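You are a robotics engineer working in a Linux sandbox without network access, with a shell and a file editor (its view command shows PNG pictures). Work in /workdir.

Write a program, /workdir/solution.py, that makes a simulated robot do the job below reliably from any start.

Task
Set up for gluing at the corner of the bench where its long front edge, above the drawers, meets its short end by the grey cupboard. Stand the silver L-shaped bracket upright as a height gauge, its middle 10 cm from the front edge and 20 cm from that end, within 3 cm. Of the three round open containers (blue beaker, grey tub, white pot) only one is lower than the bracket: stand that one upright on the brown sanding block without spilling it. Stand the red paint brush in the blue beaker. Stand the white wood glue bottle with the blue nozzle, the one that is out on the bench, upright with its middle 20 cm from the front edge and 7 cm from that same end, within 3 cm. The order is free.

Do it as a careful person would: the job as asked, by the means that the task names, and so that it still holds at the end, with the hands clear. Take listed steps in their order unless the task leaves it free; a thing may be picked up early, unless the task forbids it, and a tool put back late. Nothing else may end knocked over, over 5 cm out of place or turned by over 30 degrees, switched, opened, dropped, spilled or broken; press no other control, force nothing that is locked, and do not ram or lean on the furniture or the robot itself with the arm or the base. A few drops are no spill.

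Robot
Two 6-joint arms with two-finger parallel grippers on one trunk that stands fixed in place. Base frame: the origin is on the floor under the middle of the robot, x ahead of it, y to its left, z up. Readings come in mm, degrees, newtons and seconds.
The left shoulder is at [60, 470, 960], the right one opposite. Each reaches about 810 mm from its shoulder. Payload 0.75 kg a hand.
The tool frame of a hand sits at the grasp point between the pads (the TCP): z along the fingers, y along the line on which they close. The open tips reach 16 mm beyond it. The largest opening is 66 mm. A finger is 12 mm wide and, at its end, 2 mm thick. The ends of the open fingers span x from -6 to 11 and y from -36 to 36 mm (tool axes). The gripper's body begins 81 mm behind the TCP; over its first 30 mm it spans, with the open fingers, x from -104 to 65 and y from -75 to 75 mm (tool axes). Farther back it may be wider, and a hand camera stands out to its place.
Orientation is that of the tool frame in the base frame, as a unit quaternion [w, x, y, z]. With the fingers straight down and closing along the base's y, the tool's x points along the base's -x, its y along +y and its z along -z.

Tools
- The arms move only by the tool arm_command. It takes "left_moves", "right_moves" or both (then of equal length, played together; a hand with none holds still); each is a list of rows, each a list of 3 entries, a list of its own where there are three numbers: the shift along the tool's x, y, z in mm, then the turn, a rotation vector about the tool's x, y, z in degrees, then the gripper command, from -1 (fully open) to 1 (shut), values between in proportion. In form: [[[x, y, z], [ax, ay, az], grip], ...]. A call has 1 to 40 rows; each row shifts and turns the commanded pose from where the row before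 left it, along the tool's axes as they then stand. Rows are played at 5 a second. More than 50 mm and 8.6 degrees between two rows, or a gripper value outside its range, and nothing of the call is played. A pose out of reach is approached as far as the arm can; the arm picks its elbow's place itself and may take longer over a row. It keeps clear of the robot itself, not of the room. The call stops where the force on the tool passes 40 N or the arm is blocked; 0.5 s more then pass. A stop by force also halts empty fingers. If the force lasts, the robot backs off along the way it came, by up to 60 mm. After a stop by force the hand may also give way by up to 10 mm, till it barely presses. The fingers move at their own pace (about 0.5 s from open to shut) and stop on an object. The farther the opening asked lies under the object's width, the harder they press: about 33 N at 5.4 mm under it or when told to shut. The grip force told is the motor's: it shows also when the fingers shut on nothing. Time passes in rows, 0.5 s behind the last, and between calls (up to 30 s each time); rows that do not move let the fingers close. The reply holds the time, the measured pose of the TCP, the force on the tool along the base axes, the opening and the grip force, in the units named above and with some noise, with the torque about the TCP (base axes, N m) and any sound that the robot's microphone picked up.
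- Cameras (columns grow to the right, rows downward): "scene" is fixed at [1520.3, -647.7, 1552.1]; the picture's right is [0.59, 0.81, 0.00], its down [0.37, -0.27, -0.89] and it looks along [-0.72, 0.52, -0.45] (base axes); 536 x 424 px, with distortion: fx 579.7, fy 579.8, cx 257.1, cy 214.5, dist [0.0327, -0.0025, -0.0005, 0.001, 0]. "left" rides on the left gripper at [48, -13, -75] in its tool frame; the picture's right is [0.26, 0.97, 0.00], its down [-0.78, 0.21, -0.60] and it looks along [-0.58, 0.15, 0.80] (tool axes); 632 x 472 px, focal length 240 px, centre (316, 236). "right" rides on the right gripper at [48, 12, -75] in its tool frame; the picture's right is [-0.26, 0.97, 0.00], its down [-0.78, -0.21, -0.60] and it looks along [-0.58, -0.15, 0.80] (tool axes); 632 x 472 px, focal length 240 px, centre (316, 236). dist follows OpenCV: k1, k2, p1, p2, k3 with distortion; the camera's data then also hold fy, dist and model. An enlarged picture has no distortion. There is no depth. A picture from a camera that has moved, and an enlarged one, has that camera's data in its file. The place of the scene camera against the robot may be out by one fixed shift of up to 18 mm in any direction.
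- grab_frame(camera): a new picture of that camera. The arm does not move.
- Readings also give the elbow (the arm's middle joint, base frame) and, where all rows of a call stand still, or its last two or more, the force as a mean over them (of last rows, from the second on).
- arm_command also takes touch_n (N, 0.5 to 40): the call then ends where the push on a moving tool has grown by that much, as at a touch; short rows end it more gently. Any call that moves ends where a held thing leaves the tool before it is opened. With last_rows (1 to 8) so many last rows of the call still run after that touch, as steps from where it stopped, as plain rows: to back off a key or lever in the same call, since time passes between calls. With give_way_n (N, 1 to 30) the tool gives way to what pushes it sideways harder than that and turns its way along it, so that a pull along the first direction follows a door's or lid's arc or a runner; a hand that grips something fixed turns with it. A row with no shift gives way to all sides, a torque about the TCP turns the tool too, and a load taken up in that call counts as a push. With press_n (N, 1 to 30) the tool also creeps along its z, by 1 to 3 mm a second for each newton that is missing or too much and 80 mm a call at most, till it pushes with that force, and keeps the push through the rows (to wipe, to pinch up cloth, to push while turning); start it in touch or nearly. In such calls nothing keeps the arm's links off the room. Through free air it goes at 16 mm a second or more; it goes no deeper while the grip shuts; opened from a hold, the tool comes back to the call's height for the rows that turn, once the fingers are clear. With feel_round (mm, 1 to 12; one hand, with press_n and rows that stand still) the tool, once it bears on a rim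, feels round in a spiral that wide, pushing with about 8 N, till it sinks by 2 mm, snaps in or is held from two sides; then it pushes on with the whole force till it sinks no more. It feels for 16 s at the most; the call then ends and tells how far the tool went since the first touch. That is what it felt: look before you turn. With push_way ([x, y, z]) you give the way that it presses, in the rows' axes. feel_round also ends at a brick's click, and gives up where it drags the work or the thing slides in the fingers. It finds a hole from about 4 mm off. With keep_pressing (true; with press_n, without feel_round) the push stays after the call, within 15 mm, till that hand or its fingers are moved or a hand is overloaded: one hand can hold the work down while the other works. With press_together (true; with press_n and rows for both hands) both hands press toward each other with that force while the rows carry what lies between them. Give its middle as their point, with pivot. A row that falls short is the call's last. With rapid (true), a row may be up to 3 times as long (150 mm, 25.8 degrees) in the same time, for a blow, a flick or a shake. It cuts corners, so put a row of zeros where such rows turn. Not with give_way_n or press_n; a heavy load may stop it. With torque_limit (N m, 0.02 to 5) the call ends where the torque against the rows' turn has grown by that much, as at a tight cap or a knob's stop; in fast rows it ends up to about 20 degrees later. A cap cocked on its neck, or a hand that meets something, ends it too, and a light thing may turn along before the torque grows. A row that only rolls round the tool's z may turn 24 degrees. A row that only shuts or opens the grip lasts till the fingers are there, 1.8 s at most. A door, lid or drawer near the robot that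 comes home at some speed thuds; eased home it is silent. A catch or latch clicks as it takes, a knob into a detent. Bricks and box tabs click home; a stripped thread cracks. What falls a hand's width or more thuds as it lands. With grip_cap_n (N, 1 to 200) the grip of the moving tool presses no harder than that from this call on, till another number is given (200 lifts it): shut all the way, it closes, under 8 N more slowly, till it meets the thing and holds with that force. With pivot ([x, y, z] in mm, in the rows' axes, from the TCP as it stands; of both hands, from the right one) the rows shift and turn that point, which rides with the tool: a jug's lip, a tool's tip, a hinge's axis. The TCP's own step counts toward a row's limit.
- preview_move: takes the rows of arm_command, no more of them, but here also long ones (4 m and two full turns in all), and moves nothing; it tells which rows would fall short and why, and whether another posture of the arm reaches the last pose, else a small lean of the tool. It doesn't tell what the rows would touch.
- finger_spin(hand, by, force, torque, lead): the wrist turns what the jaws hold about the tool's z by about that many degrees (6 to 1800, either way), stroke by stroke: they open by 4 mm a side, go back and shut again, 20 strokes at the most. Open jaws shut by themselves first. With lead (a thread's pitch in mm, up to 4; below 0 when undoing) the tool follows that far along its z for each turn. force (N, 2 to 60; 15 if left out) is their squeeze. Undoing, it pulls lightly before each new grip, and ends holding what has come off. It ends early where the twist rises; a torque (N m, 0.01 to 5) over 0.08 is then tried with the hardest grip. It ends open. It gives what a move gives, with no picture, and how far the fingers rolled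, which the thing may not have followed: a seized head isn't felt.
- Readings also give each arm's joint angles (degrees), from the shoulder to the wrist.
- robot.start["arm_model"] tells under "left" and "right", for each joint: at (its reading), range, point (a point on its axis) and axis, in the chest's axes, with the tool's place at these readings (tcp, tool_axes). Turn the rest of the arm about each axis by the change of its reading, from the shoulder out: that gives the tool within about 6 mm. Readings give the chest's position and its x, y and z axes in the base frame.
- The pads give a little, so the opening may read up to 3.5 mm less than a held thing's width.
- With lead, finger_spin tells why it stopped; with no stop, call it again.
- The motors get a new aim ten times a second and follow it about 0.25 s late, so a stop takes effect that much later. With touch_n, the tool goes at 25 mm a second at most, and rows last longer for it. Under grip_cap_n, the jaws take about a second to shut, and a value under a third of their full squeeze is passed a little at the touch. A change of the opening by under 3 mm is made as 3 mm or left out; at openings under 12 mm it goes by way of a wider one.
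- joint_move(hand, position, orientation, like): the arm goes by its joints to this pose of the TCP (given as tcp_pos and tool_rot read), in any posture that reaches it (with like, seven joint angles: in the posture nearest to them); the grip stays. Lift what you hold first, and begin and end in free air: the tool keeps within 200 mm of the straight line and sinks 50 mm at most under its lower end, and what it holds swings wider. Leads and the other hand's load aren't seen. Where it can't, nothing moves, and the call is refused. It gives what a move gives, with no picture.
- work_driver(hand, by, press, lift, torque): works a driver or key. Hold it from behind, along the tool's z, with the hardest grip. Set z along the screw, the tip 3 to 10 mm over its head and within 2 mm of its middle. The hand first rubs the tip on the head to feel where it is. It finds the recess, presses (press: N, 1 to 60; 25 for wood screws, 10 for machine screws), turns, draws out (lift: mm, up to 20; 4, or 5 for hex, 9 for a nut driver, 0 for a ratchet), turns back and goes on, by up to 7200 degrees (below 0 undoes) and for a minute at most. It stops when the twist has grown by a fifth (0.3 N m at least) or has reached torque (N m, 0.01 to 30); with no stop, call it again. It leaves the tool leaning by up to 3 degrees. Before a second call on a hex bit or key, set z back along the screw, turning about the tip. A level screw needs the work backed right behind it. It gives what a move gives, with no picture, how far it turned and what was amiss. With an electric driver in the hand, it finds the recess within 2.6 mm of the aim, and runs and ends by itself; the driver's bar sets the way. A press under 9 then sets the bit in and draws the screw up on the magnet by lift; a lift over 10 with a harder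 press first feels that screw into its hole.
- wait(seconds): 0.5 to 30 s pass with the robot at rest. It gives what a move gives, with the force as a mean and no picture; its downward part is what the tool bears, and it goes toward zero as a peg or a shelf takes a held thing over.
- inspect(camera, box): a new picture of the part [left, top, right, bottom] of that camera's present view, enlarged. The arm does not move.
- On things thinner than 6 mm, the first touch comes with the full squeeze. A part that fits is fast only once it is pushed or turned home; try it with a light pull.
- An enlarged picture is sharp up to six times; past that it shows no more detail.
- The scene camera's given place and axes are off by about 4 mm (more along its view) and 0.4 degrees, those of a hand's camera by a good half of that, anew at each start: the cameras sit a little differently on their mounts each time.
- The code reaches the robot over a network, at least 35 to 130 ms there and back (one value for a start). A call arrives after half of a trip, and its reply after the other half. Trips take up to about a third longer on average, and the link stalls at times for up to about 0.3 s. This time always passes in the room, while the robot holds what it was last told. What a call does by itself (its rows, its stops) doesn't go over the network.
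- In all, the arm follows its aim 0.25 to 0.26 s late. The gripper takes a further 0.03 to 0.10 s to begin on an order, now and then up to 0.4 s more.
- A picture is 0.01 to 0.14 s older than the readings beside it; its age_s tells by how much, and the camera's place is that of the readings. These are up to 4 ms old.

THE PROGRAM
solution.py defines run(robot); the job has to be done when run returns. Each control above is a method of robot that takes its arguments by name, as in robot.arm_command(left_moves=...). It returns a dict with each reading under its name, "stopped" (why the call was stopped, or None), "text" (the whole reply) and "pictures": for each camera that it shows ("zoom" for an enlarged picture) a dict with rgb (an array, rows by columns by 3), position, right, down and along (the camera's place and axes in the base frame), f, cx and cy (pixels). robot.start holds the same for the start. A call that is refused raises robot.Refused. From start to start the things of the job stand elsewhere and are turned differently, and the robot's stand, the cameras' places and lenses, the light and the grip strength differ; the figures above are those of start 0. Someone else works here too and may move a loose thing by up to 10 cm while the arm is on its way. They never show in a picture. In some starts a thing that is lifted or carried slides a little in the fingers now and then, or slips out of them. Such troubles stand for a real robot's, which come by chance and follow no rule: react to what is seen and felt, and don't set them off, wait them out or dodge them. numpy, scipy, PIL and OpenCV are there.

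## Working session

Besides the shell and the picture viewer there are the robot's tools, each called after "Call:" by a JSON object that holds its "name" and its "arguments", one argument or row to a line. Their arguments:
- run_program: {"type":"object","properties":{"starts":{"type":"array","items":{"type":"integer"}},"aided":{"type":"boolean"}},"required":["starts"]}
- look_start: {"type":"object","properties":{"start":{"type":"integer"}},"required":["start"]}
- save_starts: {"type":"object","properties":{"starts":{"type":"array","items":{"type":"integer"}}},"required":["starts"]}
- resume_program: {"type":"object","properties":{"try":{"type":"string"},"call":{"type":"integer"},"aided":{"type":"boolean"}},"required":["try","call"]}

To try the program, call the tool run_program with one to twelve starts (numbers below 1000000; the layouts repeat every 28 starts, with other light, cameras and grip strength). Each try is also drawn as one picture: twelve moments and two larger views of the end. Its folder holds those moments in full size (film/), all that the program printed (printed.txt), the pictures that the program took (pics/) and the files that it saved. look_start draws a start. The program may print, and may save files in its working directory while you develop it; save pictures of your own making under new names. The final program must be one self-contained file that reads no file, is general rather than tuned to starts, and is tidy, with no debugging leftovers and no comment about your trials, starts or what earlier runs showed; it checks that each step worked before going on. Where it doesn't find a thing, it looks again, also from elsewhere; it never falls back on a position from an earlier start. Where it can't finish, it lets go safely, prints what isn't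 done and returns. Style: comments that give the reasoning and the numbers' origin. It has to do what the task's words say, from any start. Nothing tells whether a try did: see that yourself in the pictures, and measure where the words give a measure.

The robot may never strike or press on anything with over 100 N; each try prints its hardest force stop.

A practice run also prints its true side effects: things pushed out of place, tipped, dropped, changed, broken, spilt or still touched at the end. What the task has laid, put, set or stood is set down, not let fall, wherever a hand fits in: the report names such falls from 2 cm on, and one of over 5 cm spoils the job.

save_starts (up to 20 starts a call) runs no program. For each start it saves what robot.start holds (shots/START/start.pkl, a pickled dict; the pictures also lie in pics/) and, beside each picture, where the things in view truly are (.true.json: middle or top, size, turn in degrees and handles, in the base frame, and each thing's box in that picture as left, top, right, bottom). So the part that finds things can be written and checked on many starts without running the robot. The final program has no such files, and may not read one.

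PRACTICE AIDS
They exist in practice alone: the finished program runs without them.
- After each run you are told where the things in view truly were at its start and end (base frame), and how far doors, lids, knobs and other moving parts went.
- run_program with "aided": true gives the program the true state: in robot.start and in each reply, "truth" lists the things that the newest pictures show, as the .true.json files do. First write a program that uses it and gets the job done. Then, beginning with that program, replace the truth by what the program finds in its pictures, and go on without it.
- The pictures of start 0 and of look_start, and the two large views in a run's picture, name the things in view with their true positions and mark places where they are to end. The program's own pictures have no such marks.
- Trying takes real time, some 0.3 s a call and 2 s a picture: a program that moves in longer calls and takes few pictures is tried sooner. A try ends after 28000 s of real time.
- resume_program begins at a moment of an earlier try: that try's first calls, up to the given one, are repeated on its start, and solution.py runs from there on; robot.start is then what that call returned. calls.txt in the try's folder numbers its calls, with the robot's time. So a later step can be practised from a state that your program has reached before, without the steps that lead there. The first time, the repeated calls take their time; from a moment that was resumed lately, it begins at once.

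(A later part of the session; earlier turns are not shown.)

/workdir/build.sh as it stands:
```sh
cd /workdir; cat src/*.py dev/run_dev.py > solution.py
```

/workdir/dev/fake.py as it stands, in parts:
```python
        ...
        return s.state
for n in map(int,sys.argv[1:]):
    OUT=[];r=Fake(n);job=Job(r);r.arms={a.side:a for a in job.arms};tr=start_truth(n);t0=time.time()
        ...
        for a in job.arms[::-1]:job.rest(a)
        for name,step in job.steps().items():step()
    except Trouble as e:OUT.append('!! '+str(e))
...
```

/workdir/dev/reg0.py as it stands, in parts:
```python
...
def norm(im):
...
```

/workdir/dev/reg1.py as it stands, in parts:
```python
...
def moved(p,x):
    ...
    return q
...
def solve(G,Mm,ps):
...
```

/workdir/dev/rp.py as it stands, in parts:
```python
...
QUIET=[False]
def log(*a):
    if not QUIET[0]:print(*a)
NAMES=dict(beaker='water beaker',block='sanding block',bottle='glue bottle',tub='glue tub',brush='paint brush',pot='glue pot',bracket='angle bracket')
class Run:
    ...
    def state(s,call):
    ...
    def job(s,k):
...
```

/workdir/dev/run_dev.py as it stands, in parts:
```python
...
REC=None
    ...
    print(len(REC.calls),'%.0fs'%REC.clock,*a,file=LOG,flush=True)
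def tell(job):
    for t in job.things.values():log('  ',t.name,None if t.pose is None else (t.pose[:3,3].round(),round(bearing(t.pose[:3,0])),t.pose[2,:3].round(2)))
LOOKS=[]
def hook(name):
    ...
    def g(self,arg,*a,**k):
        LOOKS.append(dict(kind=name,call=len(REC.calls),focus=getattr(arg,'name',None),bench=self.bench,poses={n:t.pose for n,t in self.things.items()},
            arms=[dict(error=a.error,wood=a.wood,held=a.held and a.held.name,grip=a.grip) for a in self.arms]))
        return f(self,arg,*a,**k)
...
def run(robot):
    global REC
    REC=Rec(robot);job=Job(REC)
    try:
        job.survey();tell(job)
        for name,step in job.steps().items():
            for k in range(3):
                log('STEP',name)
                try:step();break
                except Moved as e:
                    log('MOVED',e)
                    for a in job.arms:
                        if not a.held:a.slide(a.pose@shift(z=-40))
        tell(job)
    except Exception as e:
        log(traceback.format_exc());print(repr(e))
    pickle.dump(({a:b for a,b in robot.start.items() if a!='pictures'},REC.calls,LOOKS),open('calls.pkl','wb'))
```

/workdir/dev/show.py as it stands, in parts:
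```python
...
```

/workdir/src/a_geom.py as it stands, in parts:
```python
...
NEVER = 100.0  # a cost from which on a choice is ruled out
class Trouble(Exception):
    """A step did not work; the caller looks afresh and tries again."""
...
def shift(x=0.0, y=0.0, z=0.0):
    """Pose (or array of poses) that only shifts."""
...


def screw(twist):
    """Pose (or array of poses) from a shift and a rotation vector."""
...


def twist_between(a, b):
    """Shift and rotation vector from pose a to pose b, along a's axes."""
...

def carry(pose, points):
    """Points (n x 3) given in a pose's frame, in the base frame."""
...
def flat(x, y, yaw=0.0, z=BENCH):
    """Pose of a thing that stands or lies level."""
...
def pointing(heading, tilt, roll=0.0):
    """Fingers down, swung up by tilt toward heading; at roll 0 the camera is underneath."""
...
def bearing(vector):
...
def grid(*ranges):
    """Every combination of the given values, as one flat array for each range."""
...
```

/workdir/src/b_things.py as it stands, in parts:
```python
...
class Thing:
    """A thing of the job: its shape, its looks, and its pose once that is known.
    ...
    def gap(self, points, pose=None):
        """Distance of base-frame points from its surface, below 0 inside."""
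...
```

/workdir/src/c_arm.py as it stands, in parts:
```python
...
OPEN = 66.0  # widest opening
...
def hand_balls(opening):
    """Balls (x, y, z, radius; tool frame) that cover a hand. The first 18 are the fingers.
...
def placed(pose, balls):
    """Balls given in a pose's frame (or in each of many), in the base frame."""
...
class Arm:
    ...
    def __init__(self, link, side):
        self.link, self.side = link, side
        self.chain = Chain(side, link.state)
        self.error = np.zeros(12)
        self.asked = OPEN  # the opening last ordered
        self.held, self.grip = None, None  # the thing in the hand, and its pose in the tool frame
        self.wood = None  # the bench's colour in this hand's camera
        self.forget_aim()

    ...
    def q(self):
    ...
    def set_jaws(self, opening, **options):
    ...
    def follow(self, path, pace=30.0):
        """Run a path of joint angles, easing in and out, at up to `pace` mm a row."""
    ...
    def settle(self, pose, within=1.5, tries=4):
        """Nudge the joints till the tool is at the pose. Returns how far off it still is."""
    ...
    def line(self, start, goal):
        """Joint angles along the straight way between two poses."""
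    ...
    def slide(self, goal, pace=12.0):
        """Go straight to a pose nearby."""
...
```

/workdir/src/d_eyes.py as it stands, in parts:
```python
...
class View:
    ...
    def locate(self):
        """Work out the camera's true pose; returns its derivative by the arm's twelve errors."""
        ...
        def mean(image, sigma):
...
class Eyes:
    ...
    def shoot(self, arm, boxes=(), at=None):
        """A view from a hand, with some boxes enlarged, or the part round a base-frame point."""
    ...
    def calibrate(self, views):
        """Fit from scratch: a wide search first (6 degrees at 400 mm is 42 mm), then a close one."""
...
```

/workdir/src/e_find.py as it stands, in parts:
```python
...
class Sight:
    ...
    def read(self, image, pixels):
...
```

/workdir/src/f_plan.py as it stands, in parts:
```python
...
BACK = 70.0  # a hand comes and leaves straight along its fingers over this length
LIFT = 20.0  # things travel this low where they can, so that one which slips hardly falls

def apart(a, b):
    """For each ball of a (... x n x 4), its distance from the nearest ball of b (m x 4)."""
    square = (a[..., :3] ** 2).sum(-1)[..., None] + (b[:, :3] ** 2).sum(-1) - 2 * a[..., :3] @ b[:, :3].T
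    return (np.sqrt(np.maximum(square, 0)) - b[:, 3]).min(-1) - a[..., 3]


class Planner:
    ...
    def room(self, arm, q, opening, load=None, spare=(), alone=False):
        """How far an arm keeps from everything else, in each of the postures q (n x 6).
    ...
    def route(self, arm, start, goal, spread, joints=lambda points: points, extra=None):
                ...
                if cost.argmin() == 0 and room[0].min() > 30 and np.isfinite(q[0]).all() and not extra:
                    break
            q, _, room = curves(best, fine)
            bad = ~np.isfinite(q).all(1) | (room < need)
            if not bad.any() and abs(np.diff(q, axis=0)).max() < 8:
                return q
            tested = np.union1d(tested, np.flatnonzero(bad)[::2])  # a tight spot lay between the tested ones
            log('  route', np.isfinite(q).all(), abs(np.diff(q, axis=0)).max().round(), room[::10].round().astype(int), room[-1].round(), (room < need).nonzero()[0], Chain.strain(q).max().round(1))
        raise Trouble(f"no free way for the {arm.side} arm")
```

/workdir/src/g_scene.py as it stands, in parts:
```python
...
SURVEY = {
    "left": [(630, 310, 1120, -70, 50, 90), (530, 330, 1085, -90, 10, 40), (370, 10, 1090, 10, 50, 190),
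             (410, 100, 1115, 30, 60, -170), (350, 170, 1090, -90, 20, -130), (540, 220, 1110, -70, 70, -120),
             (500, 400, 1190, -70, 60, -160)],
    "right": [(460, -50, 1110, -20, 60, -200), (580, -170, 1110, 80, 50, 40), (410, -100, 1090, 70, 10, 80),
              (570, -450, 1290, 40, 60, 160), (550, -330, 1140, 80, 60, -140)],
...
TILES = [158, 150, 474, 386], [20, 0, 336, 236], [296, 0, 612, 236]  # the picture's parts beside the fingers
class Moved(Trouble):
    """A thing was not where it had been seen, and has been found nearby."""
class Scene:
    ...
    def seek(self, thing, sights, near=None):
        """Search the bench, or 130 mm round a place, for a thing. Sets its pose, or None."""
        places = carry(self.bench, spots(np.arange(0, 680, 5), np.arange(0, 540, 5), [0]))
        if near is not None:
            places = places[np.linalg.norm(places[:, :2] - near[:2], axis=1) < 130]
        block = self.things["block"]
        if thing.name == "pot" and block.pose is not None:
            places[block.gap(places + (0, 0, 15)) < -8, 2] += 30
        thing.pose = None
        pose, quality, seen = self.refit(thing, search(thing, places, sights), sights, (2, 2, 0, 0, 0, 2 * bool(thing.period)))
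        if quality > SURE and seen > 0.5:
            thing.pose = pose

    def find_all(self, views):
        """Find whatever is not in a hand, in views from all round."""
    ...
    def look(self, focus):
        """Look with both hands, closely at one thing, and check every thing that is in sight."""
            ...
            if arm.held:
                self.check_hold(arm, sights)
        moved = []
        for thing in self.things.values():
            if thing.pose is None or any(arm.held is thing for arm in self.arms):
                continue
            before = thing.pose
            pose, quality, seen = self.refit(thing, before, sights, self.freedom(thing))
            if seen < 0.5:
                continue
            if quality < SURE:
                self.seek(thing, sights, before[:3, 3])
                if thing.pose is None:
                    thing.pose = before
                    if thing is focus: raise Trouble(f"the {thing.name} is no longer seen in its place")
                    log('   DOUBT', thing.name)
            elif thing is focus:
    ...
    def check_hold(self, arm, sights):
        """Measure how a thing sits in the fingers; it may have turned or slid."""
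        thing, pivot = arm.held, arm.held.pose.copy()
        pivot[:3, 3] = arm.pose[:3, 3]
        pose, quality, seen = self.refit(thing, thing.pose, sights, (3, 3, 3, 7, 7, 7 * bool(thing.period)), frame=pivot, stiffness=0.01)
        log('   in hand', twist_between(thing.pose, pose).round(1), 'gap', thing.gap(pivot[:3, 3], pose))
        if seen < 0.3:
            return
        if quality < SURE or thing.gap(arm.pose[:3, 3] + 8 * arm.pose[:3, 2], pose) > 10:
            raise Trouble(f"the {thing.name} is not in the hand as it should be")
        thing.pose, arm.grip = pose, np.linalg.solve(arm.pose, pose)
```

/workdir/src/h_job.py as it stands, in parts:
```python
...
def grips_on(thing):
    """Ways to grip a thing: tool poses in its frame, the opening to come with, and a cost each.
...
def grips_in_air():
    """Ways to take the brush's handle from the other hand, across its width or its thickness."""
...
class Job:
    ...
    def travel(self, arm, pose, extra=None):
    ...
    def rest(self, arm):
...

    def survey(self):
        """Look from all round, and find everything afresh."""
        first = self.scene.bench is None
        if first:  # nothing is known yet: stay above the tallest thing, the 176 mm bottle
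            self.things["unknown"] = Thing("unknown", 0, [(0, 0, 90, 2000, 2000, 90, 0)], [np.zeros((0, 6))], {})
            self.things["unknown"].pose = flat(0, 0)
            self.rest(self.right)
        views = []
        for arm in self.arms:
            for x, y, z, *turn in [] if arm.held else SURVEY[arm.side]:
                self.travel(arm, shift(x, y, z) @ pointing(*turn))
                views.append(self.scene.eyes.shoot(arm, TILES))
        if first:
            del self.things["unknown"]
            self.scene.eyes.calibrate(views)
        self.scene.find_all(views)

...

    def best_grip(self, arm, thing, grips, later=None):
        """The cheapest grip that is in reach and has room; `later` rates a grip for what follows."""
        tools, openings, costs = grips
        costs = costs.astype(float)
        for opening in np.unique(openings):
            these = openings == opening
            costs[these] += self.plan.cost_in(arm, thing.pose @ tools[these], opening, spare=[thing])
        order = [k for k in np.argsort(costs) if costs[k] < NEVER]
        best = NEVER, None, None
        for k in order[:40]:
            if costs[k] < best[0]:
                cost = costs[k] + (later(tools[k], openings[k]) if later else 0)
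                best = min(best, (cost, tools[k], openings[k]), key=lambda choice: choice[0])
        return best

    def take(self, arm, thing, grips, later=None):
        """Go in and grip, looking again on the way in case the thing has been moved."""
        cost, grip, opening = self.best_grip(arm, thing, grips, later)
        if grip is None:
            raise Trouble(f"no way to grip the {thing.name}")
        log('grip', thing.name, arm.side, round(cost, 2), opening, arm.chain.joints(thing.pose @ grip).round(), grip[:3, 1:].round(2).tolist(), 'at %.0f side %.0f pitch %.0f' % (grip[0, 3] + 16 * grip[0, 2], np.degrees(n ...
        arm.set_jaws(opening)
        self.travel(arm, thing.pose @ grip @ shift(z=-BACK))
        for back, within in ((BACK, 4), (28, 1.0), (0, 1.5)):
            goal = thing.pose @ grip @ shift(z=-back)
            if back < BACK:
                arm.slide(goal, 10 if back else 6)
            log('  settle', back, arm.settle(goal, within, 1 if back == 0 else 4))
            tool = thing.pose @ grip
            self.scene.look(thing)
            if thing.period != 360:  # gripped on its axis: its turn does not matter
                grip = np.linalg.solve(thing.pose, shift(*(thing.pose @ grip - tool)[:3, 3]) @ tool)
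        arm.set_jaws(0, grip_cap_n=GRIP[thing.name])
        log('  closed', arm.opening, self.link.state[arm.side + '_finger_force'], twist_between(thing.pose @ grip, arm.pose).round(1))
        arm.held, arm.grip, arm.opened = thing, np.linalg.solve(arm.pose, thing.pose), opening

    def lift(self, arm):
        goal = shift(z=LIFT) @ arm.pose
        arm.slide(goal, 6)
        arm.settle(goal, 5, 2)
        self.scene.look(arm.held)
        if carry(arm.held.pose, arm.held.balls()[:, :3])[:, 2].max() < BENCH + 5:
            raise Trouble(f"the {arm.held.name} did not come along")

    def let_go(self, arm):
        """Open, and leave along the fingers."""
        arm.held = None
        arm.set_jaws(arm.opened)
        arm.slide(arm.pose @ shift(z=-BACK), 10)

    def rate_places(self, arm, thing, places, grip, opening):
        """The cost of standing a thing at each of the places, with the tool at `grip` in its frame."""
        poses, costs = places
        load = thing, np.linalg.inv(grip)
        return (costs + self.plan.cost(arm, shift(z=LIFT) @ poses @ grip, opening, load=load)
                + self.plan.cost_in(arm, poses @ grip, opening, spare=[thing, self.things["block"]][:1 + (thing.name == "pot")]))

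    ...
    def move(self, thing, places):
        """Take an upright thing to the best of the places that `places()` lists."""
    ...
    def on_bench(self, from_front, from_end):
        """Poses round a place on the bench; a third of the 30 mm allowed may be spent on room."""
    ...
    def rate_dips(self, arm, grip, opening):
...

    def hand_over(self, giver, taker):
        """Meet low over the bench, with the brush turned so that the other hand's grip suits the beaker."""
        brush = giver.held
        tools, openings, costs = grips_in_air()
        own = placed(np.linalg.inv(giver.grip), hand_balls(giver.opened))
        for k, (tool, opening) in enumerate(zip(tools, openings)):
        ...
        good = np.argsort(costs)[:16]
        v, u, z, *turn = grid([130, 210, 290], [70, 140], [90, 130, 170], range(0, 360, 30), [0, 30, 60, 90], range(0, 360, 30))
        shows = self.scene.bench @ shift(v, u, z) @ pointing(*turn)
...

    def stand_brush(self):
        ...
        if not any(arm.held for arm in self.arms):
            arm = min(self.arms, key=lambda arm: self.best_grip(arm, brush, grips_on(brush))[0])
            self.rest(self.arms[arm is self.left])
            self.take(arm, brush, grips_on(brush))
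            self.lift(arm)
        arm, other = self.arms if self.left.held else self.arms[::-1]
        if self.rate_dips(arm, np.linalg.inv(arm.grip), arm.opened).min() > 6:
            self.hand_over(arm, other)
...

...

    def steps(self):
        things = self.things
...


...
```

```bash
cd /workdir
python3 - <<'EOF'
p='src/h_job.py';s=open(p).read()
a=s.index('    def survey(self):');b=s.index('    def best_grip(')
s=s[:a]+'''    def retreat(self, arm):
        """Leave a tight spot along the fingers or upward, whichever has more room."""
        now, load, ways = arm.pose, arm.held and (arm.held, arm.grip), []
        for back, up in (BACK, 0), (50, 25), (25, 45), (0, 50), (35, 0), (0, 25):
            path = arm.line(now, shift(z=up) @ now @ shift(z=-back))
            if np.isfinite(path).all() and abs(np.diff(np.vstack([arm.q, path]), axis=0)).max() < 20:
                ways.append((np.minimum(self.plan.room(arm, path, arm.opening, load), 25).mean() + up / 50, path))
        if ways:
            arm.follow(max(ways, key=lambda way: way[0])[1], 10)

    def survey(self):
        """Look from all round, and find everything afresh."""
        first = self.scene.bench is None
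        # Where something is not known, stay above the tallest thing, the 176 mm bottle.
        if first:
            self.things["unknown"] = Thing("unknown", 0, [(0, 0, 90, 2000, 2000, 90, 0)], [np.zeros((0, 6))], {})
            self.things["unknown"].pose = flat(0, 0)
        views = []
        for arm in self.arms[::-1]:
            if not arm.held:
                self.rest(arm)
        for arm in self.arms:
            for x, y, z, *turn in SURVEY[arm.side][-1 if arm.held else 0:]:
                try:
                    if not arm.held:
                        self.travel(arm, shift(x, y, z) @ pointing(*turn))
                    views.append(self.scene.eyes.shoot(arm, TILES))
                except Blocked:  # by the other arm; the remaining views will do
                    continue
        if first:
            del self.things["unknown"]
            self.scene.eyes.calibrate(views)
        self.scene.find_all(views)

    # ---- taking and leaving

'''+s[b:]

a=s.index('        arm.set_jaws(opening)\n');b=s.index('    def rate_places(')
s=s[:a]+'''        arm.set_jaws(opening)
        self.travel(arm, thing.pose @ grip @ shift(z=-BACK))
        for back, within in (BACK, 4), (28, 1.0), (0, 1.5):
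            goal = thing.pose @ grip @ shift(z=-back)
            if back < BACK:
                arm.slide(goal, 10 if back else 6)
            log('  settle', back, arm.settle(goal, within, 1 if back == 0 else 4))
            tool = thing.pose @ grip
            self.scene.look(thing)
            if thing.period != 360:  # gripped on its axis: its turn does not matter
                grip = np.linalg.solve(thing.pose, shift(*(thing.pose @ grip - tool)[:3, 3]) @ tool)
        force, narrowest, widest = GRIP[thing.name]
        arm.set_jaws(0, grip_cap_n=force)
        off = twist_between(thing.pose @ grip, arm.pose)
        log('  closed', arm.opening, self.link.state[arm.side + '_finger_force'], off.round(1))
        if not narrowest < arm.opening < widest:
            arm.set_jaws(opening)
            raise Trouble(f"the fingers missed the {thing.name}")
        off[1] = 0  # the fingers have pushed it to their middle
        arm.held, arm.grip, arm.opened = thing, np.linalg.inv(grip @ screw(off)), opening

    def lift(self, arm):
        goal = shift(z=LIFT) @ arm.pose
        arm.slide(goal, 6)
        arm.settle(goal, 5, 2)
        self.scene.look(arm.held)

    def let_go(self, arm):
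        """Open, and leave along the fingers."""
        arm.held = None
        arm.set_jaws(arm.opened)
        arm.slide(arm.pose @ shift(z=-BACK), 10)

'''+s[b:]

a=s.index('    def hand_over(');b=s.index('        v, u, z, *turn = grid(')
s=s[:a]+'''    def second_grips(self, taker):
        """The grips in the air, each with the cost of bringing the brush into the beaker by it."""
        tools, openings, costs = grips_in_air()
        return tools, openings, costs + [self.rate_dips(taker, *how).min() for how in zip(tools, openings)]

    @staticmethod
    def beside(grips, first, opened):
        """The same grips, with the cost of coming close to a hand that has the grip `first`."""
        tools, openings, costs = grips
        own = placed(first, hand_balls(opened))
        gaps = np.array([apart(placed(tool @ shift(z=[0, -20, -45]), hand_balls(opening)), own).min()
                         if cost < NEVER else 0 for tool, opening, cost in zip(*grips)])
        return tools, openings, costs + (np.maximum(20 - gaps, 0) / 10) ** 2 + NEVER * (gaps < 5)

    def hand_over(self, giver, taker):
        """Meet low over the bench, with the brush turned so that the other hand's grip suits the beaker."""
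        brush = giver.held
        tools, openings, costs = self.beside(self.second_grips(taker), np.linalg.inv(giver.grip), giver.opened)
        good = np.argsort(costs)[:16]
'''+s[b:]
s=s.replace('''            arm = min(self.arms, key=lambda arm: self.best_grip(arm, brush, grips_on(brush))[0])
            self.rest(self.arms[arm is self.left])
            self.take(arm, brush, grips_on(brush))
''','''            options = []
            for arm, other in self.arms, self.arms[::-1]:
                if self.best_grip(arm, brush, grips_on(brush))[0] < NEVER:
                    def later(*how, arm=arm, seconds=self.second_grips(other)):
                        return min(self.rate_dips(arm, *how).min(), HANDOVER + self.beside(seconds, *how)[2].min())
                    options.append((self.best_grip(arm, brush, grips_on(brush), later)[0], later, arm, other))
            if not options:
                raise Trouble("no way to grip the brush")
            _, later, arm, other = min(options, key=lambda option: option[0])
            self.rest(other)
            self.take(arm, brush, grips_on(brush), later)
''')
s=s.replace('''arm.opened).min() > 6:''','''arm.opened).min() > HANDOVER + 2:''')
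s=s.replace('for k in order[:40]:','for k in order[:200]:')
a=s.index('    def steps(self):')
s=s[:a]+'''    # ---- the whole job

    def step(self, name):
        thing = self.things[name]
        for needed in name, SUPPORT.get(name, name):
            if self.things[needed].pose is None:
                raise Trouble(f"the {needed} was not found")
        if name == "brush":
            self.stand_brush()
        else:
            self.move(thing, self.on_block if name == "pot" else lambda: self.on_bench(*PLACES[name]))

    def done(self, name):
        """Whether a thing was last seen as the task wants it, with a margin for what sight may be off."""
        thing = self.things[name]
        base = self.things[SUPPORT[name]].pose if name in SUPPORT else self.scene.bench
        if thing.pose is None or base is None or any(arm.held is thing for arm in self.arms):
            return False
        pose = np.linalg.solve(base, thing.pose)
        if name == "brush":  # steep, with its lower end down inside the 80 mm beaker
            x, y, z = min(carry(pose, [(-88, 0, 6.5), (88, 0, 6.5)]), key=lambda end: end[2])
            return abs(pose[2, 0]) > 0.7 and np.hypot(x, y) < 34 and z < 30
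        x, y, z = pose[:3, 3]
        if name == "pot":  # the block's top is 110 x 62 mm
            return pose[2, 2] > 0.98 and z > 20 and abs(x) < 35 and abs(y) < 15
        return pose[2, 2] > 0.98 and z < 10 and np.hypot(*np.subtract((y, x), PLACES[name])) < 23

    def confirm(self):
        """Take the hands away and look over the result."""
        for arm in self.arms:
            self.rest(arm)
        for name in ORDER:
            self.scene.look(self.things[name])

    def recover(self, trouble):
        """Get clear after a trouble, and look afresh unless it is known what has changed."""
        for arm in self.arms:
            if arm.held and arm.opening < GRIP[arm.held.name][1]:
                arm.held = None
            if not arm.held and self.plan.room(arm, arm.q[None], arm.opening)[0] < 25:
                arm.set_jaws(max(arm.asked, arm.opened))
                self.retreat(arm)
        if not isinstance(trouble, Moved):
            self.survey()

    def work(self):
        """Do the steps in their order; one that fails waits till the others have had their turn."""
        failures, trouble = dict.fromkeys(ORDER, 0.0), Trouble("nothing has been seen yet")
        for _ in range(40):
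            name = None
            try:
                if trouble:
                    self.recover(trouble)
                    trouble = None
                    tell(self)
                waiting = [name for name in ORDER if not self.done(name) and failures[name] < 4]
                in_hand = [arm.held.name for arm in self.arms if arm.held]
                if in_hand or waiting:
                    name = in_hand[0] if in_hand else min(waiting, key=lambda name: int(failures[name] / 2))
                    log('STEP', name)
                    self.step(name)
                    failures[name] += 0.5
                else:
                    self.confirm()
                    if all(self.done(name) or failures[name] >= 4 for name in ORDER):
                        return
            except Trouble as error:
                trouble = error
                log('TROUBLE', type(error).__name__, error)
                if name:
                    failures[name] += 0.25 if isinstance(error, Moved) else 1
                    if failures[name] > 6: return


EDGE, LEAN, SURE, HANDOVER = 2.0, 14.0, 0.2, 3.0
GRIP = {"bracket": (200, 0.5, 44), "pot": (20, 50, 65), "bottle": (200, 22, 40), "brush": (200, 6, 46)}
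ORDER = "bracket", "pot", "brush", "bottle"
SUPPORT = {"pot": "block", "brush": "beaker"}
PLACES = {"bracket": (100, 200), "bottle": (200, 70)}  # from the front edge and from the end
'''
open(p,'w').write(s)

p='src/f_plan.py';s=open(p).read()
s=s.replace('raise Trouble(f"no free way','raise Blocked(f"no free way').replace('''def apart(''','''class Blocked(Trouble):
    """There is no free way; nothing has moved."""


def apart(''')
open(p,'w').write(s)
p='src/c_arm.py';s=open(p).read()
s=s.replace('''        self.asked = OPEN  # the opening last ordered
''','''        self.asked = self.opened = OPEN  # the opening last ordered, and the one before the last grip
''')
open(p,'w').write(s)

p='src/g_scene.py';s=open(p).read()
a=s.index('        if seen < 0.3:\n            return')
s=s[:a]+'''        if arm.opening < GRIP[thing.name][1]:
            raise Trouble(f"the {thing.name} has slipped out")
        if seen < 0.3:
            return
        if quality < SURE or thing.gap(arm.pose[:3, 3] + 8 * arm.pose[:3, 2], pose) > 10:
            raise Trouble(f"the {thing.name} is not in the hand as it should be")
        # Fits scatter by some 3 mm and 4 degrees, so a small change counts only in part.
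        change = twist_between(pivot, pose @ np.linalg.solve(thing.pose, pivot))
        slid = np.linalg.norm(change[:3]) > 7 or np.linalg.norm(change[3:]) > 10
        thing.pose = pose if slid else pivot @ screw(0.5 * change) @ np.linalg.solve(pivot, thing.pose)
        arm.grip = np.linalg.solve(arm.pose, thing.pose)
        if slid:
            raise Moved(f"the {thing.name} has slid in the fingers")
'''
s=s.replace('if seen < 0.5:','if seen < 0.4:').replace('seen > 0.5','seen > 0.4')
open(p,'w').write(s)

p='dev/run_dev.py';s=open(p).read()
a=s.index('        job.survey();tell');b=s.index('        tell(job)\n    except')
s=s[:a]+'''        job.work();print('done',[n for n in ORDER if job.done(n)],*EVENTS,sep='|')
'''+s[b:]
s=s.replace("def log(*a):\n","EVENTS=[]\ndef log(*a):\n    if a[0]=='TROUBLE':EVENTS.append('%d %s'%(len(REC.calls),str(a[2])[:60]))\n").replace("grip=a.grip)","grip=a.grip,opened=a.opened)")
s=s.replace("def tell(job):\n    for t in job.things.values():log('  ',t.name,None if t.pose is None else (t.pose[:3,3].round(),round(bearing(t.pose[:3,0])),t.pose[2,:3].round(2)))",
"def tell(job):\n    log('KNOWN',*['%s %s'%(t.name[:3],None if t.pose is None else '%d,%d,%d/%d'%(*t.pose[:3,3],bearing(t.pose[:3,0]))) for t in job.things.values()])")
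open(p,'w').write(s)
p='dev/fake.py';s=open(p).read()
s=s.replace('for name,step in job.steps().items():step()','for name in ORDER:job.step(name)').replace('for n in map','GRIP={k:(v[0],0,99) for k,v in GRIP.items()}\nfor n in map')
open(p,'w').write(s)
EOF
export OMP_NUM_THREADS=1 OPENBLAS_NUM_THREADS=1; (python3 dev/fake.py $(seq 0 13) >a.txt) & (python3 dev/fake.py $(seq 14 27) > b.txt); wait; cat a.txt b.txt | sed 's/ | place//g; s/ | /|/g; s/side/s/g; s/pitch/p/g'; sh build.sh
```

```text
0 173s cpu 8 bral 0.03 0.0|potl 0.14 0.0|brur 4.41 at 30 s 0 p -40|handover 1.06|brul 0.16 at -68 s 90 p 10|dip 0.08|botl 0.0 0.0
1 181s cpu 11 bral 0.22 0.0|potl 0.14 0.0|brur 3.76 at -24 s 0 p -20|handover 0.95|brul 0.05 at -68 s 90 p 10|dip 0.01|botl 0.0 0.0
2 145s cpu 6 bral 0.85 0.0|potl 0.14 0.0|brur 3.35 at -24 s 20 p 10|dip 0.28|botl 0.0 0.0
3 197s cpu 11 bral 0.09 0.0|potl 0.14 0.0|brur 7.16 at -24 s 25 p -20|handover 0.97|brul 0.07 at -68 s 90 p 10|dip 0.03|botl 0.0 0.0
4 152s cpu 9 bral 0.25 0.0|potl 0.14 0.0|brur 2.09 at -44 s 5 p 20|dip 0.38|botl 0.0 0.0
5 168s cpu 10 bral 0.25 0.0|potl 0.14 0.0|brur 4.34 at 30 s 0 p -40|handover 0.94|brul 0.04 at -51 s 0 p 25|dip 0.01|botl 0.0 0.0
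6 185s cpu 11 bral 0.03 0.0|potl 0.14 0.0|brur 3.95 at -24 s 0 p -40|handover 0.99|brul 0.05 at -66 s 90 p 25|dip 0.01|botl 0.0 0.0
7 178s cpu 12 bral 0.17 0.0|potl 0.14 0.0|brur 4.72 at -24 s 10 p -20|handover 1.05|brul 0.15 at -68 s 90 p 10|dip 0.11|botl 0.0 0.0
8 153s cpu 11 bral 0.03 0.0|potl 0.14 0.0|brur 3.81 at -24 s 0 p -30|handover 0.94|brul 0.04 at -51 s 90 p 25|dip 0.01|botl 0.01 0.0
9 157s cpu 7 bral 1.25 0.68|potl 0.14 0.0|brur 4.25 at -24 s 0 p -40|handover 1.39|brul 0.44 at -68 s 90 p 10|dip 0.14|botl 0.0 0.0
10 153s cpu 9 bral 0.32 0.0|potl 0.14 0.0|brur 3.83 at -44 s 10 p 10|dip 1.38|botl 0.0 0.0
11 165s cpu 8 bral 0.71 0.68|potl 0.14 0.0|brur 3.9 at -24 s 0 p -30|handover 1.01|brul 0.11 at -71 s 90 p -5|dip 0.07|botl 0.0 0.0
12 173s cpu 9 bral 0.03 0.0|potl 0.14 0.0|brur 3.83 at -24 s 0 p -30|handover 0.95|brul 0.05 at -68 s 90 p 10|dip 0.01|botl 0.0 0.0
13 161s cpu 9 bral 0.03 0.0|potl 0.14 0.0|brur 4.03 at -24 s 0 p -40|handover 1.03|brul 0.12 at -53 s 90 p 10|dip 0.09|botl 0.0 0.0
14 127s cpu 9 bral 0.03 0.0|potl 0.14 0.0|brul 1.09 at -24 s 0 p 40|dip 0.01|botl 0.0 0.0
15 152s cpu 13 bral 0.24 0.0|potl 0.14 0.0|brur 5.88 at -24 s 15 p 20|handover 1.74|brul 0.9 at -68 s 0 p 10|dip 0.07|botl 0.0 0.0
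16 167s cpu 9 bral 0.03 0.0|potl 0.14 0.0|brur 4.82 at 30 s 5 p -50|handover 0.94|brul 0.04 at -51 s 90 p 25|dip 0.01|botl 0.0 0.0
17 165s cpu 12 bral 0.03 0.0|potl 0.14 0.0|brur 3.82 at -24 s 0 p -30|handover 0.94|brul 0.04 at -51 s 90 p 25|dip 0.01|botl 0.0 0.0
18 151s cpu 8 bral 0.62 0.33|potl 0.14 0.0|brur 2.21 at -44 s 10 p 20|dip 0.35|botl 0.0 0.0
19 167s cpu 11 bral 0.67 0.33|potl 0.14 0.0|brur 5.11 at 30 s 10 p -40|handover 1.34|brul 0.04 at -53 s 0 p 10|dip 0.01|botl 0.0 0.0
20 166s cpu 11 bral 0.28 0.0|potl 0.14 0.0|brur 3.83 at -24 s 0 p -10|handover 1.04|brul 0.14 at -68 s 90 p 10|dip 0.1|botl 0.0 0.0
21 158s cpu 8 bral 0.03 0.0|potl 0.14 0.0|brur 4.34 at 30 s 0 p -40|handover 0.94|brul 0.04 at -53 s 90 p 10|dip 0.01|botl 0.0 0.0
22 151s cpu 7 bral 0.03 0.0|potl 0.14 0.0|brur 5.42 at -62 s 25 p 10|dip 1.27|botl 0.0 0.0
23 172s cpu 11 bral 0.37 0.0|potl 0.14 0.0|brur 4.43 at -24 s 5 p 20|handover 1.53|brul 0.58 at -68 s 0 p 10|dip 0.08|botl 0.0 0.0
24 148s cpu 7 bral 0.5 0.0|potl 0.14 0.0|brur 1.53 at -24 s 10 p 10|dip 0.1|botl 0.0 0.0
25 175s cpu 10 bral 0.05 0.02|potl 0.14 0.0|brur 6.86 at 30 s 20 p -30|handover 0.94|brul 0.04 at -53 s 90 p 10|dip 0.01|botl 0.0 0.0
26 161s cpu 6 bral 0.25 0.0|potl 0.14 0.0|brur 0.92 at -24 s 0 p 20|dip 0.23|botl 0.0 0.0
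27 156s cpu 9 bral 0.43 0.17|potl 0.14 0.0|brur 3.95 at -24 s 0 p -40|handover 0.95|brul 0.05 at -66 s 0 p 25|dip 0.01|botl 0.0 0.0
```

```bash
cd /workdir && cp solution.py sol_v1.py
```

```text
(no output)
```

Call:
{"name": "run_program", "arguments": {
  "starts": [0,2,3,4,5,6,7,8],
  "aided": true
}}

```text
start 0: the program ran to its end; ended at 622 s after 485 calls; force stops 0; side effects: glue brush is still touched; picture: runs/013_start0/film.png
truly, at the start (base frame, mm): angle bracket middle [585.0, 124.0, 880.0], turned 30.0 degrees; workbench top top [1204.0, -352.0, 850.0], turned -135.0 degrees; glue pot middle [436.0, 97.0, 870.0], turned -128.0 degrees; sanding block middle [368.0, -50.0, 865.0], turned -46.0 degrees; paint brush middle [747.0, -239.0, 857.0], turned -160.0 degrees; water beaker middle [617.0, 31.0, 890.0], turned -103.0 degrees; glue bottle middle [694.0, 148.0, 937.0], turned -33.0 degrees; hand vacuum power button middle [280.0, 877.0, 952.0], slid to -0.0 (shut 0.0, open 2.0); frontless drawer box middle [459.0, 672.0, 863.0], turned -135.0 degrees; hand vacuum middle [214.0, 923.0, 876.0], turned -35.0 degrees
truly, at the end (base frame, mm): angle bracket middle [499.0, -70.0, 880.0], turned 45.0 degrees; glue pot middle [373.0, -45.0, 900.0], turned -122.0 degrees; sanding block middle [371.0, -46.0, 865.0], turned -43.0 degrees; paint brush middle [486.0, 44.0, 936.0], turned -117.0 degrees; water beaker middle [618.0, 29.0, 890.0], turned -102.0 degrees; glue bottle middle [694.0, 148.0, 937.0], turned -33.0 degrees; glue tub middle [665.0, -71.0, 893.0], turned -135.0 degrees; cam bolt middle [841.0, -35.0, 874.0], turned -44.0 degrees; rubber mallet middle [811.0, 217.0, 879.0], turned -45.0 degrees
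truly, parts that move: hand vacuum power button slides from 0 (shut) to 2 (open) mm: -0 at the start, -0 to -0 on the way, -0 at the end; mirror panel turns from 0 (shut) to 50 (open) degrees: 0 at the start, 0 to 0 on the way, 0 at the end; drawer box right wheel turns from 0 (shut) to 360 (open) degrees: 0 at the start, 0 to 0 on the way, 0 at the end; mirror light key slides from 0 (shut) to 3 (open) mm: -0 at the start, -0 to -0 on the way, -0 at the end; right cam lock turns from 0 (shut) to 185 (open) degrees: 0 at the start, 0 to 0 on the way, 0 at the end
done|['bracket', 'pot']|65 the bench's corner was not found|249 the brush has slid in the fingers|254 the brush has slid in the fingers|259 the brush has slid in the fingers|265 the brush has slid in the fingers|271 the brush has slid in the fingers|276 the brush has slid in the fingers|290 the brush has slid in the fingers|321 the fingers missed the brush|371 the brush has slid in the fingers|376 the brush has slid in the fingers|381 the brush has slid in the fingers|388 the brush has slid in the fingers|393 the brush has slid in the fingers|399 the brush has slid in the fingers|412 the brush is not in the hand as it should be|460 the brush has slid in the fingers|485 the fingers missed the brush

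start 2: the program did not end by itself; ended at 90 s after 65 calls; force stops 0; side effects: none; picture: runs/013_start2/film.png
truly, at the start (base frame, mm): angle bracket middle [498.0, 180.0, 880.0], turned 145.0 degrees; workbench top top [1168.0, -317.0, 850.0], turned -135.0 degrees; glue pot middle [448.0, 129.0, 870.0], turned -44.0 degrees; sanding block middle [358.0, 67.0, 865.0], turned 121.0 degrees; paint brush middle [690.0, -266.0, 857.0], turned 102.0 degrees; water beaker middle [539.0, 38.0, 890.0], turned 159.0 degrees; glue bottle middle [685.0, 125.0, 937.0], turned 62.0 degrees; glue tub middle [629.0, -35.0, 893.0], turned -135.0 degrees
truly, at the end (base frame, mm): angle bracket middle [498.0, 180.0, 880.0], turned 145.0 degrees; workbench top top [1168.0, -317.0, 850.0], turned -135.0 degrees; glue pot middle [448.0, 129.0, 870.0], turned -44.0 degrees; sanding block middle [358.0, 67.0, 865.0], turned 121.0 degrees; paint brush middle [690.0, -266.0, 857.0], turned 102.0 degrees; water beaker middle [539.0, 38.0, 890.0], turned 159.0 degrees; glue bottle middle [685.0, 125.0, 937.0], turned 62.0 degrees; drawer box right wheel middle [416.0, 506.0, 842.0], turned to 0.0 degrees (shut 0.0, open 360.0); glue tub middle [629.0, -35.0, 893.0], turned -135.0 degrees; frontless drawer box middle [424.0, 707.0, 863.0], turned -135.0 degrees
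truly, parts that move: drawer box right wheel turns from 0 (shut) to 360 (open) degrees: 0 at the start, 0 to 0 on the way, 0 at the end; mirror panel turns from 0 (shut) to 50 (open) degrees: 0 at the start, 0 to 0 on the way, 0 at the end

start 3: the program ran to its end; ended at 940 s after 689 calls; force stops 1, the hardest at 40 N; side effects: none; picture: runs/013_start3/film.png
truly, at the start (base frame, mm): angle bracket middle [496.0, 231.0, 880.0], turned -92.0 degrees; workbench top top [1168.0, -317.0, 850.0], turned -135.0 degrees; glue pot middle [538.0, 148.0, 870.0], turned 40.0 degrees; sanding block middle [341.0, 58.0, 865.0], turned 34.0 degrees; paint brush middle [697.0, -231.0, 857.0], turned -78.0 degrees; water beaker middle [613.0, 76.0, 890.0], turned 43.0 degrees; glue bottle middle [657.0, 183.0, 937.0], turned 122.0 degrees; glue tub middle [629.0, -35.0, 893.0], turned -135.0 degrees; drawer box right wheel middle [416.0, 506.0, 842.0], turned to 0.0 degrees (shut 0.0, open 360.0)
truly, at the end (base frame, mm): angle bracket middle [463.0, -35.0, 880.0], turned -164.0 degrees; workbench top top [1168.0, -317.0, 850.0], turned -135.0 degrees; glue pot middle [339.0, 62.0, 900.0], turned 39.0 degrees; sanding block middle [341.0, 59.0, 865.0], turned 35.0 degrees; paint brush middle [764.0, -213.0, 857.0], turned -75.0 degrees; water beaker middle [613.0, 76.0, 890.0], turned 43.0 degrees; glue bottle middle [438.0, 118.0, 937.0], turned 0.0 degrees; drawer box right wheel middle [416.0, 506.0, 842.0], turned to 0.0 degrees (shut 0.0, open 360.0); glue tub middle [629.0, -35.0, 893.0], turned -135.0 degrees; frontless drawer box middle [424.0, 707.0, 863.0], turned -135.0 degrees
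truly, parts that move: drawer box right wheel turns from 0 (shut) to 360 (open) degrees: 0 at the start, 0 to 0 on the way, 0 at the end; mirror panel turns from 0 (shut) to 50 (open) degrees: 0 at the start, 0 to 0 on the way, 0 at the end; mirror light key slides from 0 (shut) to 3 (open) mm: -0 at the start, -0 to -0 on the way, -0 at the end; left bench drawer slides from 0 (shut) to 380 (open) mm: 0 at the start, 0 to 0 on the way, 0 at the end
done|['bracket', 'pot', 'bottle']|169 the fingers missed the brush|257 the fingers missed the brush|354 left arm stopped: stopped in row 9 (left hand): the held thi|452 left arm stopped: stopped in row 29 (left hand): the force o|521 the fingers missed the brush|607 the fingers missed the brush

start 4: the program did not end by itself; ended at 95 s after 65 calls; force stops 0; side effects: none; picture: runs/013_start4/film.png
truly, at the start (base frame, mm): angle bracket middle [522.0, 243.0, 880.0], turned 121.0 degrees; workbench top top [1168.0, -246.0, 850.0], turned -135.0 degrees; glue pot middle [433.0, 178.0, 870.0], turned 87.0 degrees; sanding block middle [325.0, 116.0, 865.0], turned 43.0 degrees; paint brush middle [624.0, -120.0, 857.0], turned -22.0 degrees; water beaker middle [537.0, 83.0, 890.0], turned 36.0 degrees; glue bottle middle [586.0, 326.0, 937.0], turned 17.0 degrees; drawer box right wheel middle [416.0, 577.0, 842.0], turned to 0.0 degrees (shut 0.0, open 360.0)
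truly, at the end (base frame, mm): angle bracket middle [522.0, 243.0, 880.0], turned 121.0 degrees; workbench top top [1168.0, -246.0, 850.0], turned -135.0 degrees; glue pot middle [433.0, 178.0, 870.0], turned 87.0 degrees; sanding block middle [325.0, 116.0, 865.0], turned 43.0 degrees; paint brush middle [624.0, -120.0, 857.0], turned -22.0 degrees; water beaker middle [537.0, 83.0, 890.0], turned 36.0 degrees; glue bottle middle [586.0, 326.0, 937.0], turned 17.0 degrees; drawer box right wheel middle [416.0, 577.0, 842.0], turned to 0.0 degrees (shut 0.0, open 360.0)
truly, parts that move: drawer box right wheel turns from 0 (shut) to 360 (open) degrees: 0 at the start, 0 to 0 on the way, 0 at the end; mirror panel turns from 0 (shut) to 50 (open) degrees: 0 at the start, 0 to 0 on the way, 0 at the end

start 5: the program did not end by itself; ended at 90 s after 65 calls; force stops 0; side effects: none; picture: runs/013_start5/film.png
truly, at the start (base frame, mm): angle bracket middle [495.0, 211.0, 880.0], turned -66.0 degrees; workbench top top [1168.0, -317.0, 850.0], turned -135.0 degrees; glue pot middle [424.0, 170.0, 870.0], turned 41.0 degrees; sanding block middle [353.0, 53.0, 865.0], turned -81.0 degrees; paint brush middle [692.0, -220.0, 857.0], turned -120.0 degrees; water beaker middle [547.0, 57.0, 890.0], turned -94.0 degrees; glue bottle middle [670.0, 132.0, 937.0], turned 141.0 degrees; glue tub middle [629.0, -35.0, 893.0], turned -135.0 degrees; drawer box right wheel middle [416.0, 506.0, 842.0], turned to 0.0 degrees (shut 0.0, open 360.0)
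truly, at the end (base frame, mm): angle bracket middle [495.0, 211.0, 880.0], turned -66.0 degrees; workbench top top [1168.0, -317.0, 850.0], turned -135.0 degrees; glue pot middle [424.0, 170.0, 870.0], turned 41.0 degrees; sanding block middle [353.0, 53.0, 865.0], turned -81.0 degrees; paint brush middle [692.0, -220.0, 857.0], turned -120.0 degrees; water beaker middle [547.0, 57.0, 890.0], turned -94.0 degrees; glue bottle middle [670.0, 132.0, 937.0], turned 141.0 degrees; drawer box right wheel middle [416.0, 506.0, 842.0], turned to 0.0 degrees (shut 0.0, open 360.0); glue tub middle [629.0, -35.0, 893.0], turned -135.0 degrees
truly, parts that move: drawer box right wheel turns from 0 (shut) to 360 (open) degrees: 0 at the start, 0 to 0 on the way, 0 at the end; mirror panel turns from 0 (shut) to 50 (open) degrees: 0 at the start, 0 to 0 on the way, 0 at the end

start 6: the program ran to its end; ended at 382 s after 285 calls; force stops 0; side effects: none; picture: runs/013_start6/film.png
truly, at the start (base frame, mm): angle bracket middle [539.0, 290.0, 880.0], turned -177.0 degrees; workbench top top [1204.0, -281.0, 850.0], turned -135.0 degrees; glue pot middle [493.0, 139.0, 870.0], turned 146.0 degrees; sanding block middle [383.0, 79.0, 865.0], turned -33.0 degrees; paint brush middle [651.0, -161.0, 857.0], turned -136.0 degrees; water beaker middle [574.0, 92.0, 890.0], turned -53.0 degrees; glue bottle middle [650.0, 277.0, 937.0], turned -112.0 degrees
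truly, at the end (base frame, mm): angle bracket middle [502.0, 2.0, 880.0], turned -106.0 degrees; workbench top top [1204.0, -281.0, 850.0], turned -135.0 degrees; glue pot middle [381.0, 76.0, 900.0], turned -164.0 degrees; sanding block middle [382.0, 80.0, 865.0], turned -33.0 degrees; paint brush middle [564.0, 72.0, 936.0], turned 63.0 degrees; water beaker middle [574.0, 92.0, 890.0], turned -53.0 degrees; glue bottle middle [478.0, 167.0, 937.0], turned -166.0 degrees; drawer box right wheel middle [451.0, 542.0, 842.0], turned to 0.0 degrees (shut 0.0, open 360.0); glue tub middle [665.0, 0.0, 893.0], turned -135.0 degrees
truly, parts that move: drawer box right wheel turns from 0 (shut) to 360 (open) degrees: 0 at the start, 0 to 0 on the way, 0 at the end; mirror panel turns from 0 (shut) to 50 (open) degrees: 0 at the start, 0 to 0 on the way, 0 at the end; left bench drawer slides from 0 (shut) to 380 (open) mm: 0 at the start, 0 to 0 on the way, 0 at the end; mirror light key slides from 0 (shut) to 3 (open) mm: -0 at the start, -0 to -0 on the way, -0 at the end
done|['bracket', 'pot', 'brush', 'bottle']|225 the brush has moved

start 7: the program did not end by itself; ended at 95 s after 65 calls; force stops 0; side effects: none; picture: runs/013_start7/film.png
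truly, at the start (base frame, mm): angle bracket middle [538.0, 144.0, 880.0], turned 117.0 degrees; workbench top top [1168.0, -317.0, 850.0], turned -135.0 degrees; glue pot middle [432.0, 115.0, 870.0], turned 176.0 degrees; sanding block middle [322.0, 30.0, 865.0], turned -119.0 degrees; paint brush middle [587.0, -136.0, 857.0], turned 135.0 degrees; water beaker middle [646.0, 93.0, 890.0], turned 38.0 degrees; glue bottle middle [599.0, 226.0, 937.0], turned -75.0 degrees; hand vacuum power button middle [244.0, 912.0, 952.0], slid to -0.0 (shut 0.0, open 2.0); frontless drawer box middle [424.0, 707.0, 863.0], turned -135.0 degrees; hand vacuum middle [179.0, 958.0, 876.0], turned -35.0 degrees; drawer box right wheel middle [416.0, 506.0, 842.0], turned to 0.0 degrees (shut 0.0, open 360.0); glue tub middle [629.0, -35.0, 893.0], turned -135.0 degrees
truly, at the end (base frame, mm): angle bracket middle [538.0, 144.0, 880.0], turned 117.0 degrees; workbench top top [1168.0, -317.0, 850.0], turned -135.0 degrees; glue pot middle [432.0, 115.0, 870.0], turned 176.0 degrees; sanding block middle [322.0, 30.0, 865.0], turned -119.0 degrees; paint brush middle [587.0, -136.0, 857.0], turned 135.0 degrees; water beaker middle [646.0, 93.0, 890.0], turned 38.0 degrees; glue bottle middle [599.0, 226.0, 937.0], turned -75.0 degrees; drawer box right wheel middle [416.0, 506.0, 842.0], turned to 0.0 degrees (shut 0.0, open 360.0); glue tub middle [629.0, -35.0, 893.0], turned -135.0 degrees; frontless drawer box middle [424.0, 707.0, 863.0], turned -135.0 degrees
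truly, parts that move: hand vacuum power button slides from 0 (shut) to 2 (open) mm: -0 at the start, -0 to -0 on the way, -0 at the end; drawer box right wheel turns from 0 (shut) to 360 (open) degrees: 0 at the start, 0 to 0 on the way, 0 at the end; mirror panel turns from 0 (shut) to 50 (open) degrees: 0 at the start, 0 to 0 on the way, 0 at the end

start 8: the program ran to its end; ended at 655 s after 446 calls; force stops 7, the hardest at 40 N; side effects: glue is still touched; picture: runs/013_start8/film.png
truly, at the start (base frame, mm): angle bracket middle [516.0, 246.0, 880.0], turned -66.0 degrees; workbench top top [1168.0, -317.0, 850.0], turned -135.0 degrees; glue pot middle [419.0, 140.0, 870.0], turned 137.0 degrees; sanding block middle [348.0, 57.0, 865.0], turned 99.0 degrees; paint brush middle [657.0, -262.0, 857.0], turned -137.0 degrees; water beaker middle [511.0, 46.0, 890.0], turned 164.0 degrees; glue bottle middle [705.0, 118.0, 937.0], turned 42.0 degrees; glue tub middle [629.0, -35.0, 893.0], turned -135.0 degrees; drawer box right wheel middle [416.0, 506.0, 842.0], turned to 0.0 degrees (shut 0.0, open 360.0)
truly, at the end (base frame, mm): angle bracket middle [463.0, -35.0, 880.0], turned -90.0 degrees; glue pot middle [353.0, 55.0, 900.0], turned 138.0 degrees; sanding block middle [348.0, 57.0, 865.0], turned 99.0 degrees; paint brush middle [508.0, 23.0, 936.0], turned 83.0 degrees; water beaker middle [511.0, 46.0, 890.0], turned 164.0 degrees; glue bottle middle [728.0, 102.0, 942.0], turned 7.0 degrees; cam bolt middle [805.0, 0.0, 874.0], turned -44.0 degrees; rubber mallet middle [799.0, 280.0, 879.0], turned -57.0 degrees; glue tub middle [629.0, -35.0, 893.0], turned -135.0 degrees; mirror panel middle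 [931.0, 295.0, 1050.0], turned to 0.0 degrees (shut 0.0, open 50.0); mirror light key middle [948.0, 227.0, 872.0], slid to -0.0 (shut 0.0, open 3.0); cross-head screwdriver middle [986.0, -18.0, 863.0], turned 138.0 degrees; lighted mirror middle [931.0, 295.0, 957.0], turned -45.0 degrees; bolted drawer front middle [899.0, -98.0, 856.0], turned -44.0 degrees; assembly leaflet middle [1056.0, 59.0, 850.0], its own corners [[930.0, 81.0, 850.0], [1078.0, -67.0, 850.0], [1183.0, 37.0, 850.0], [1034.0, 186.0, 850.0]], 99% lying open; cam bolt middle [1000.0, -188.0, 874.0], turned -44.0 degrees
truly, parts that move: drawer box right wheel turns from 0 (shut) to 360 (open) degrees: 0 at the start, 0 to 0 on the way, 0 at the end; mirror panel turns from 0 (shut) to 50 (open) degrees: 0 at the start, 0 to 0 on the way, 0 at the end; mirror light key slides from 0 (shut) to 3 (open) mm: -0 at the start, -0 to -0 on the way, -0 at the end; left bench drawer slides from 0 (shut) to 380 (open) mm: 0 at the start, 0 to 0 on the way, 0 at the end
done|['bracket', 'pot', 'brush']|260 left arm stopped: stopped in row 20 (left hand): the force o|291 left arm stopped: stopped in row 29 (left hand): the force o|322 left arm stopped: stopped in row 32 (left hand): the force o|353 left arm stopped: stopped in row 31 (left hand): the force o|384 left arm stopped: stopped in row 26 (left hand): the force o|415 left arm stopped: stopped in row 27 (left hand): the force o|446 left arm stopped: stopped in row 28 (left hand): the force o
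```

```bash
cd /workdir; tail -3 runs/013_start2/printed.txt runs/013_start2/log.txt runs/013_start7/log.txt| cut -c1-200; ls runs/013_start2; free -m; df -h /workdir | tail -1; du -sh runs; cat > dev/t3.py <<'EOF'
exec(open('/workdir/dev/rp.py').read().split("if __name__")[0])
import resource
def mem(s):print(s,resource.getrusage(0).ru_maxrss>>10,'MB',round(time.process_time(),1))
QUIET[0]=True
r=Run(sys.argv[1]);job=r.job(0);mem('start');views=r.views(job,0);mem('views')
for a in job.arms:a.error=np.zeros(12)
for v in views:v.locate()
job.scene.eyes.calibrate(views);mem('cal')
job.scene.find_all(views);mem('find')
EOF
export OMP_NUM_THREADS=1 OPENBLAS_NUM_THREADS=1; python3 dev/t3.py 013_start6
```

```text
calls.txt
film
film.png
log.txt
pics
printed.txt
solution.py
               total        used        free      shared  buff/cache   available
Mem:            3984         359        3398          13         451        3625
Swap:              0           0           0
/dev/vda        252G  4.0G   78G   5% /
2.5G	runs
start 85 MB 0.4
views 151 MB 1.2
cal 282 MB 7.4
find 949 MB 23.0tail: option used in invalid context -- 3
```

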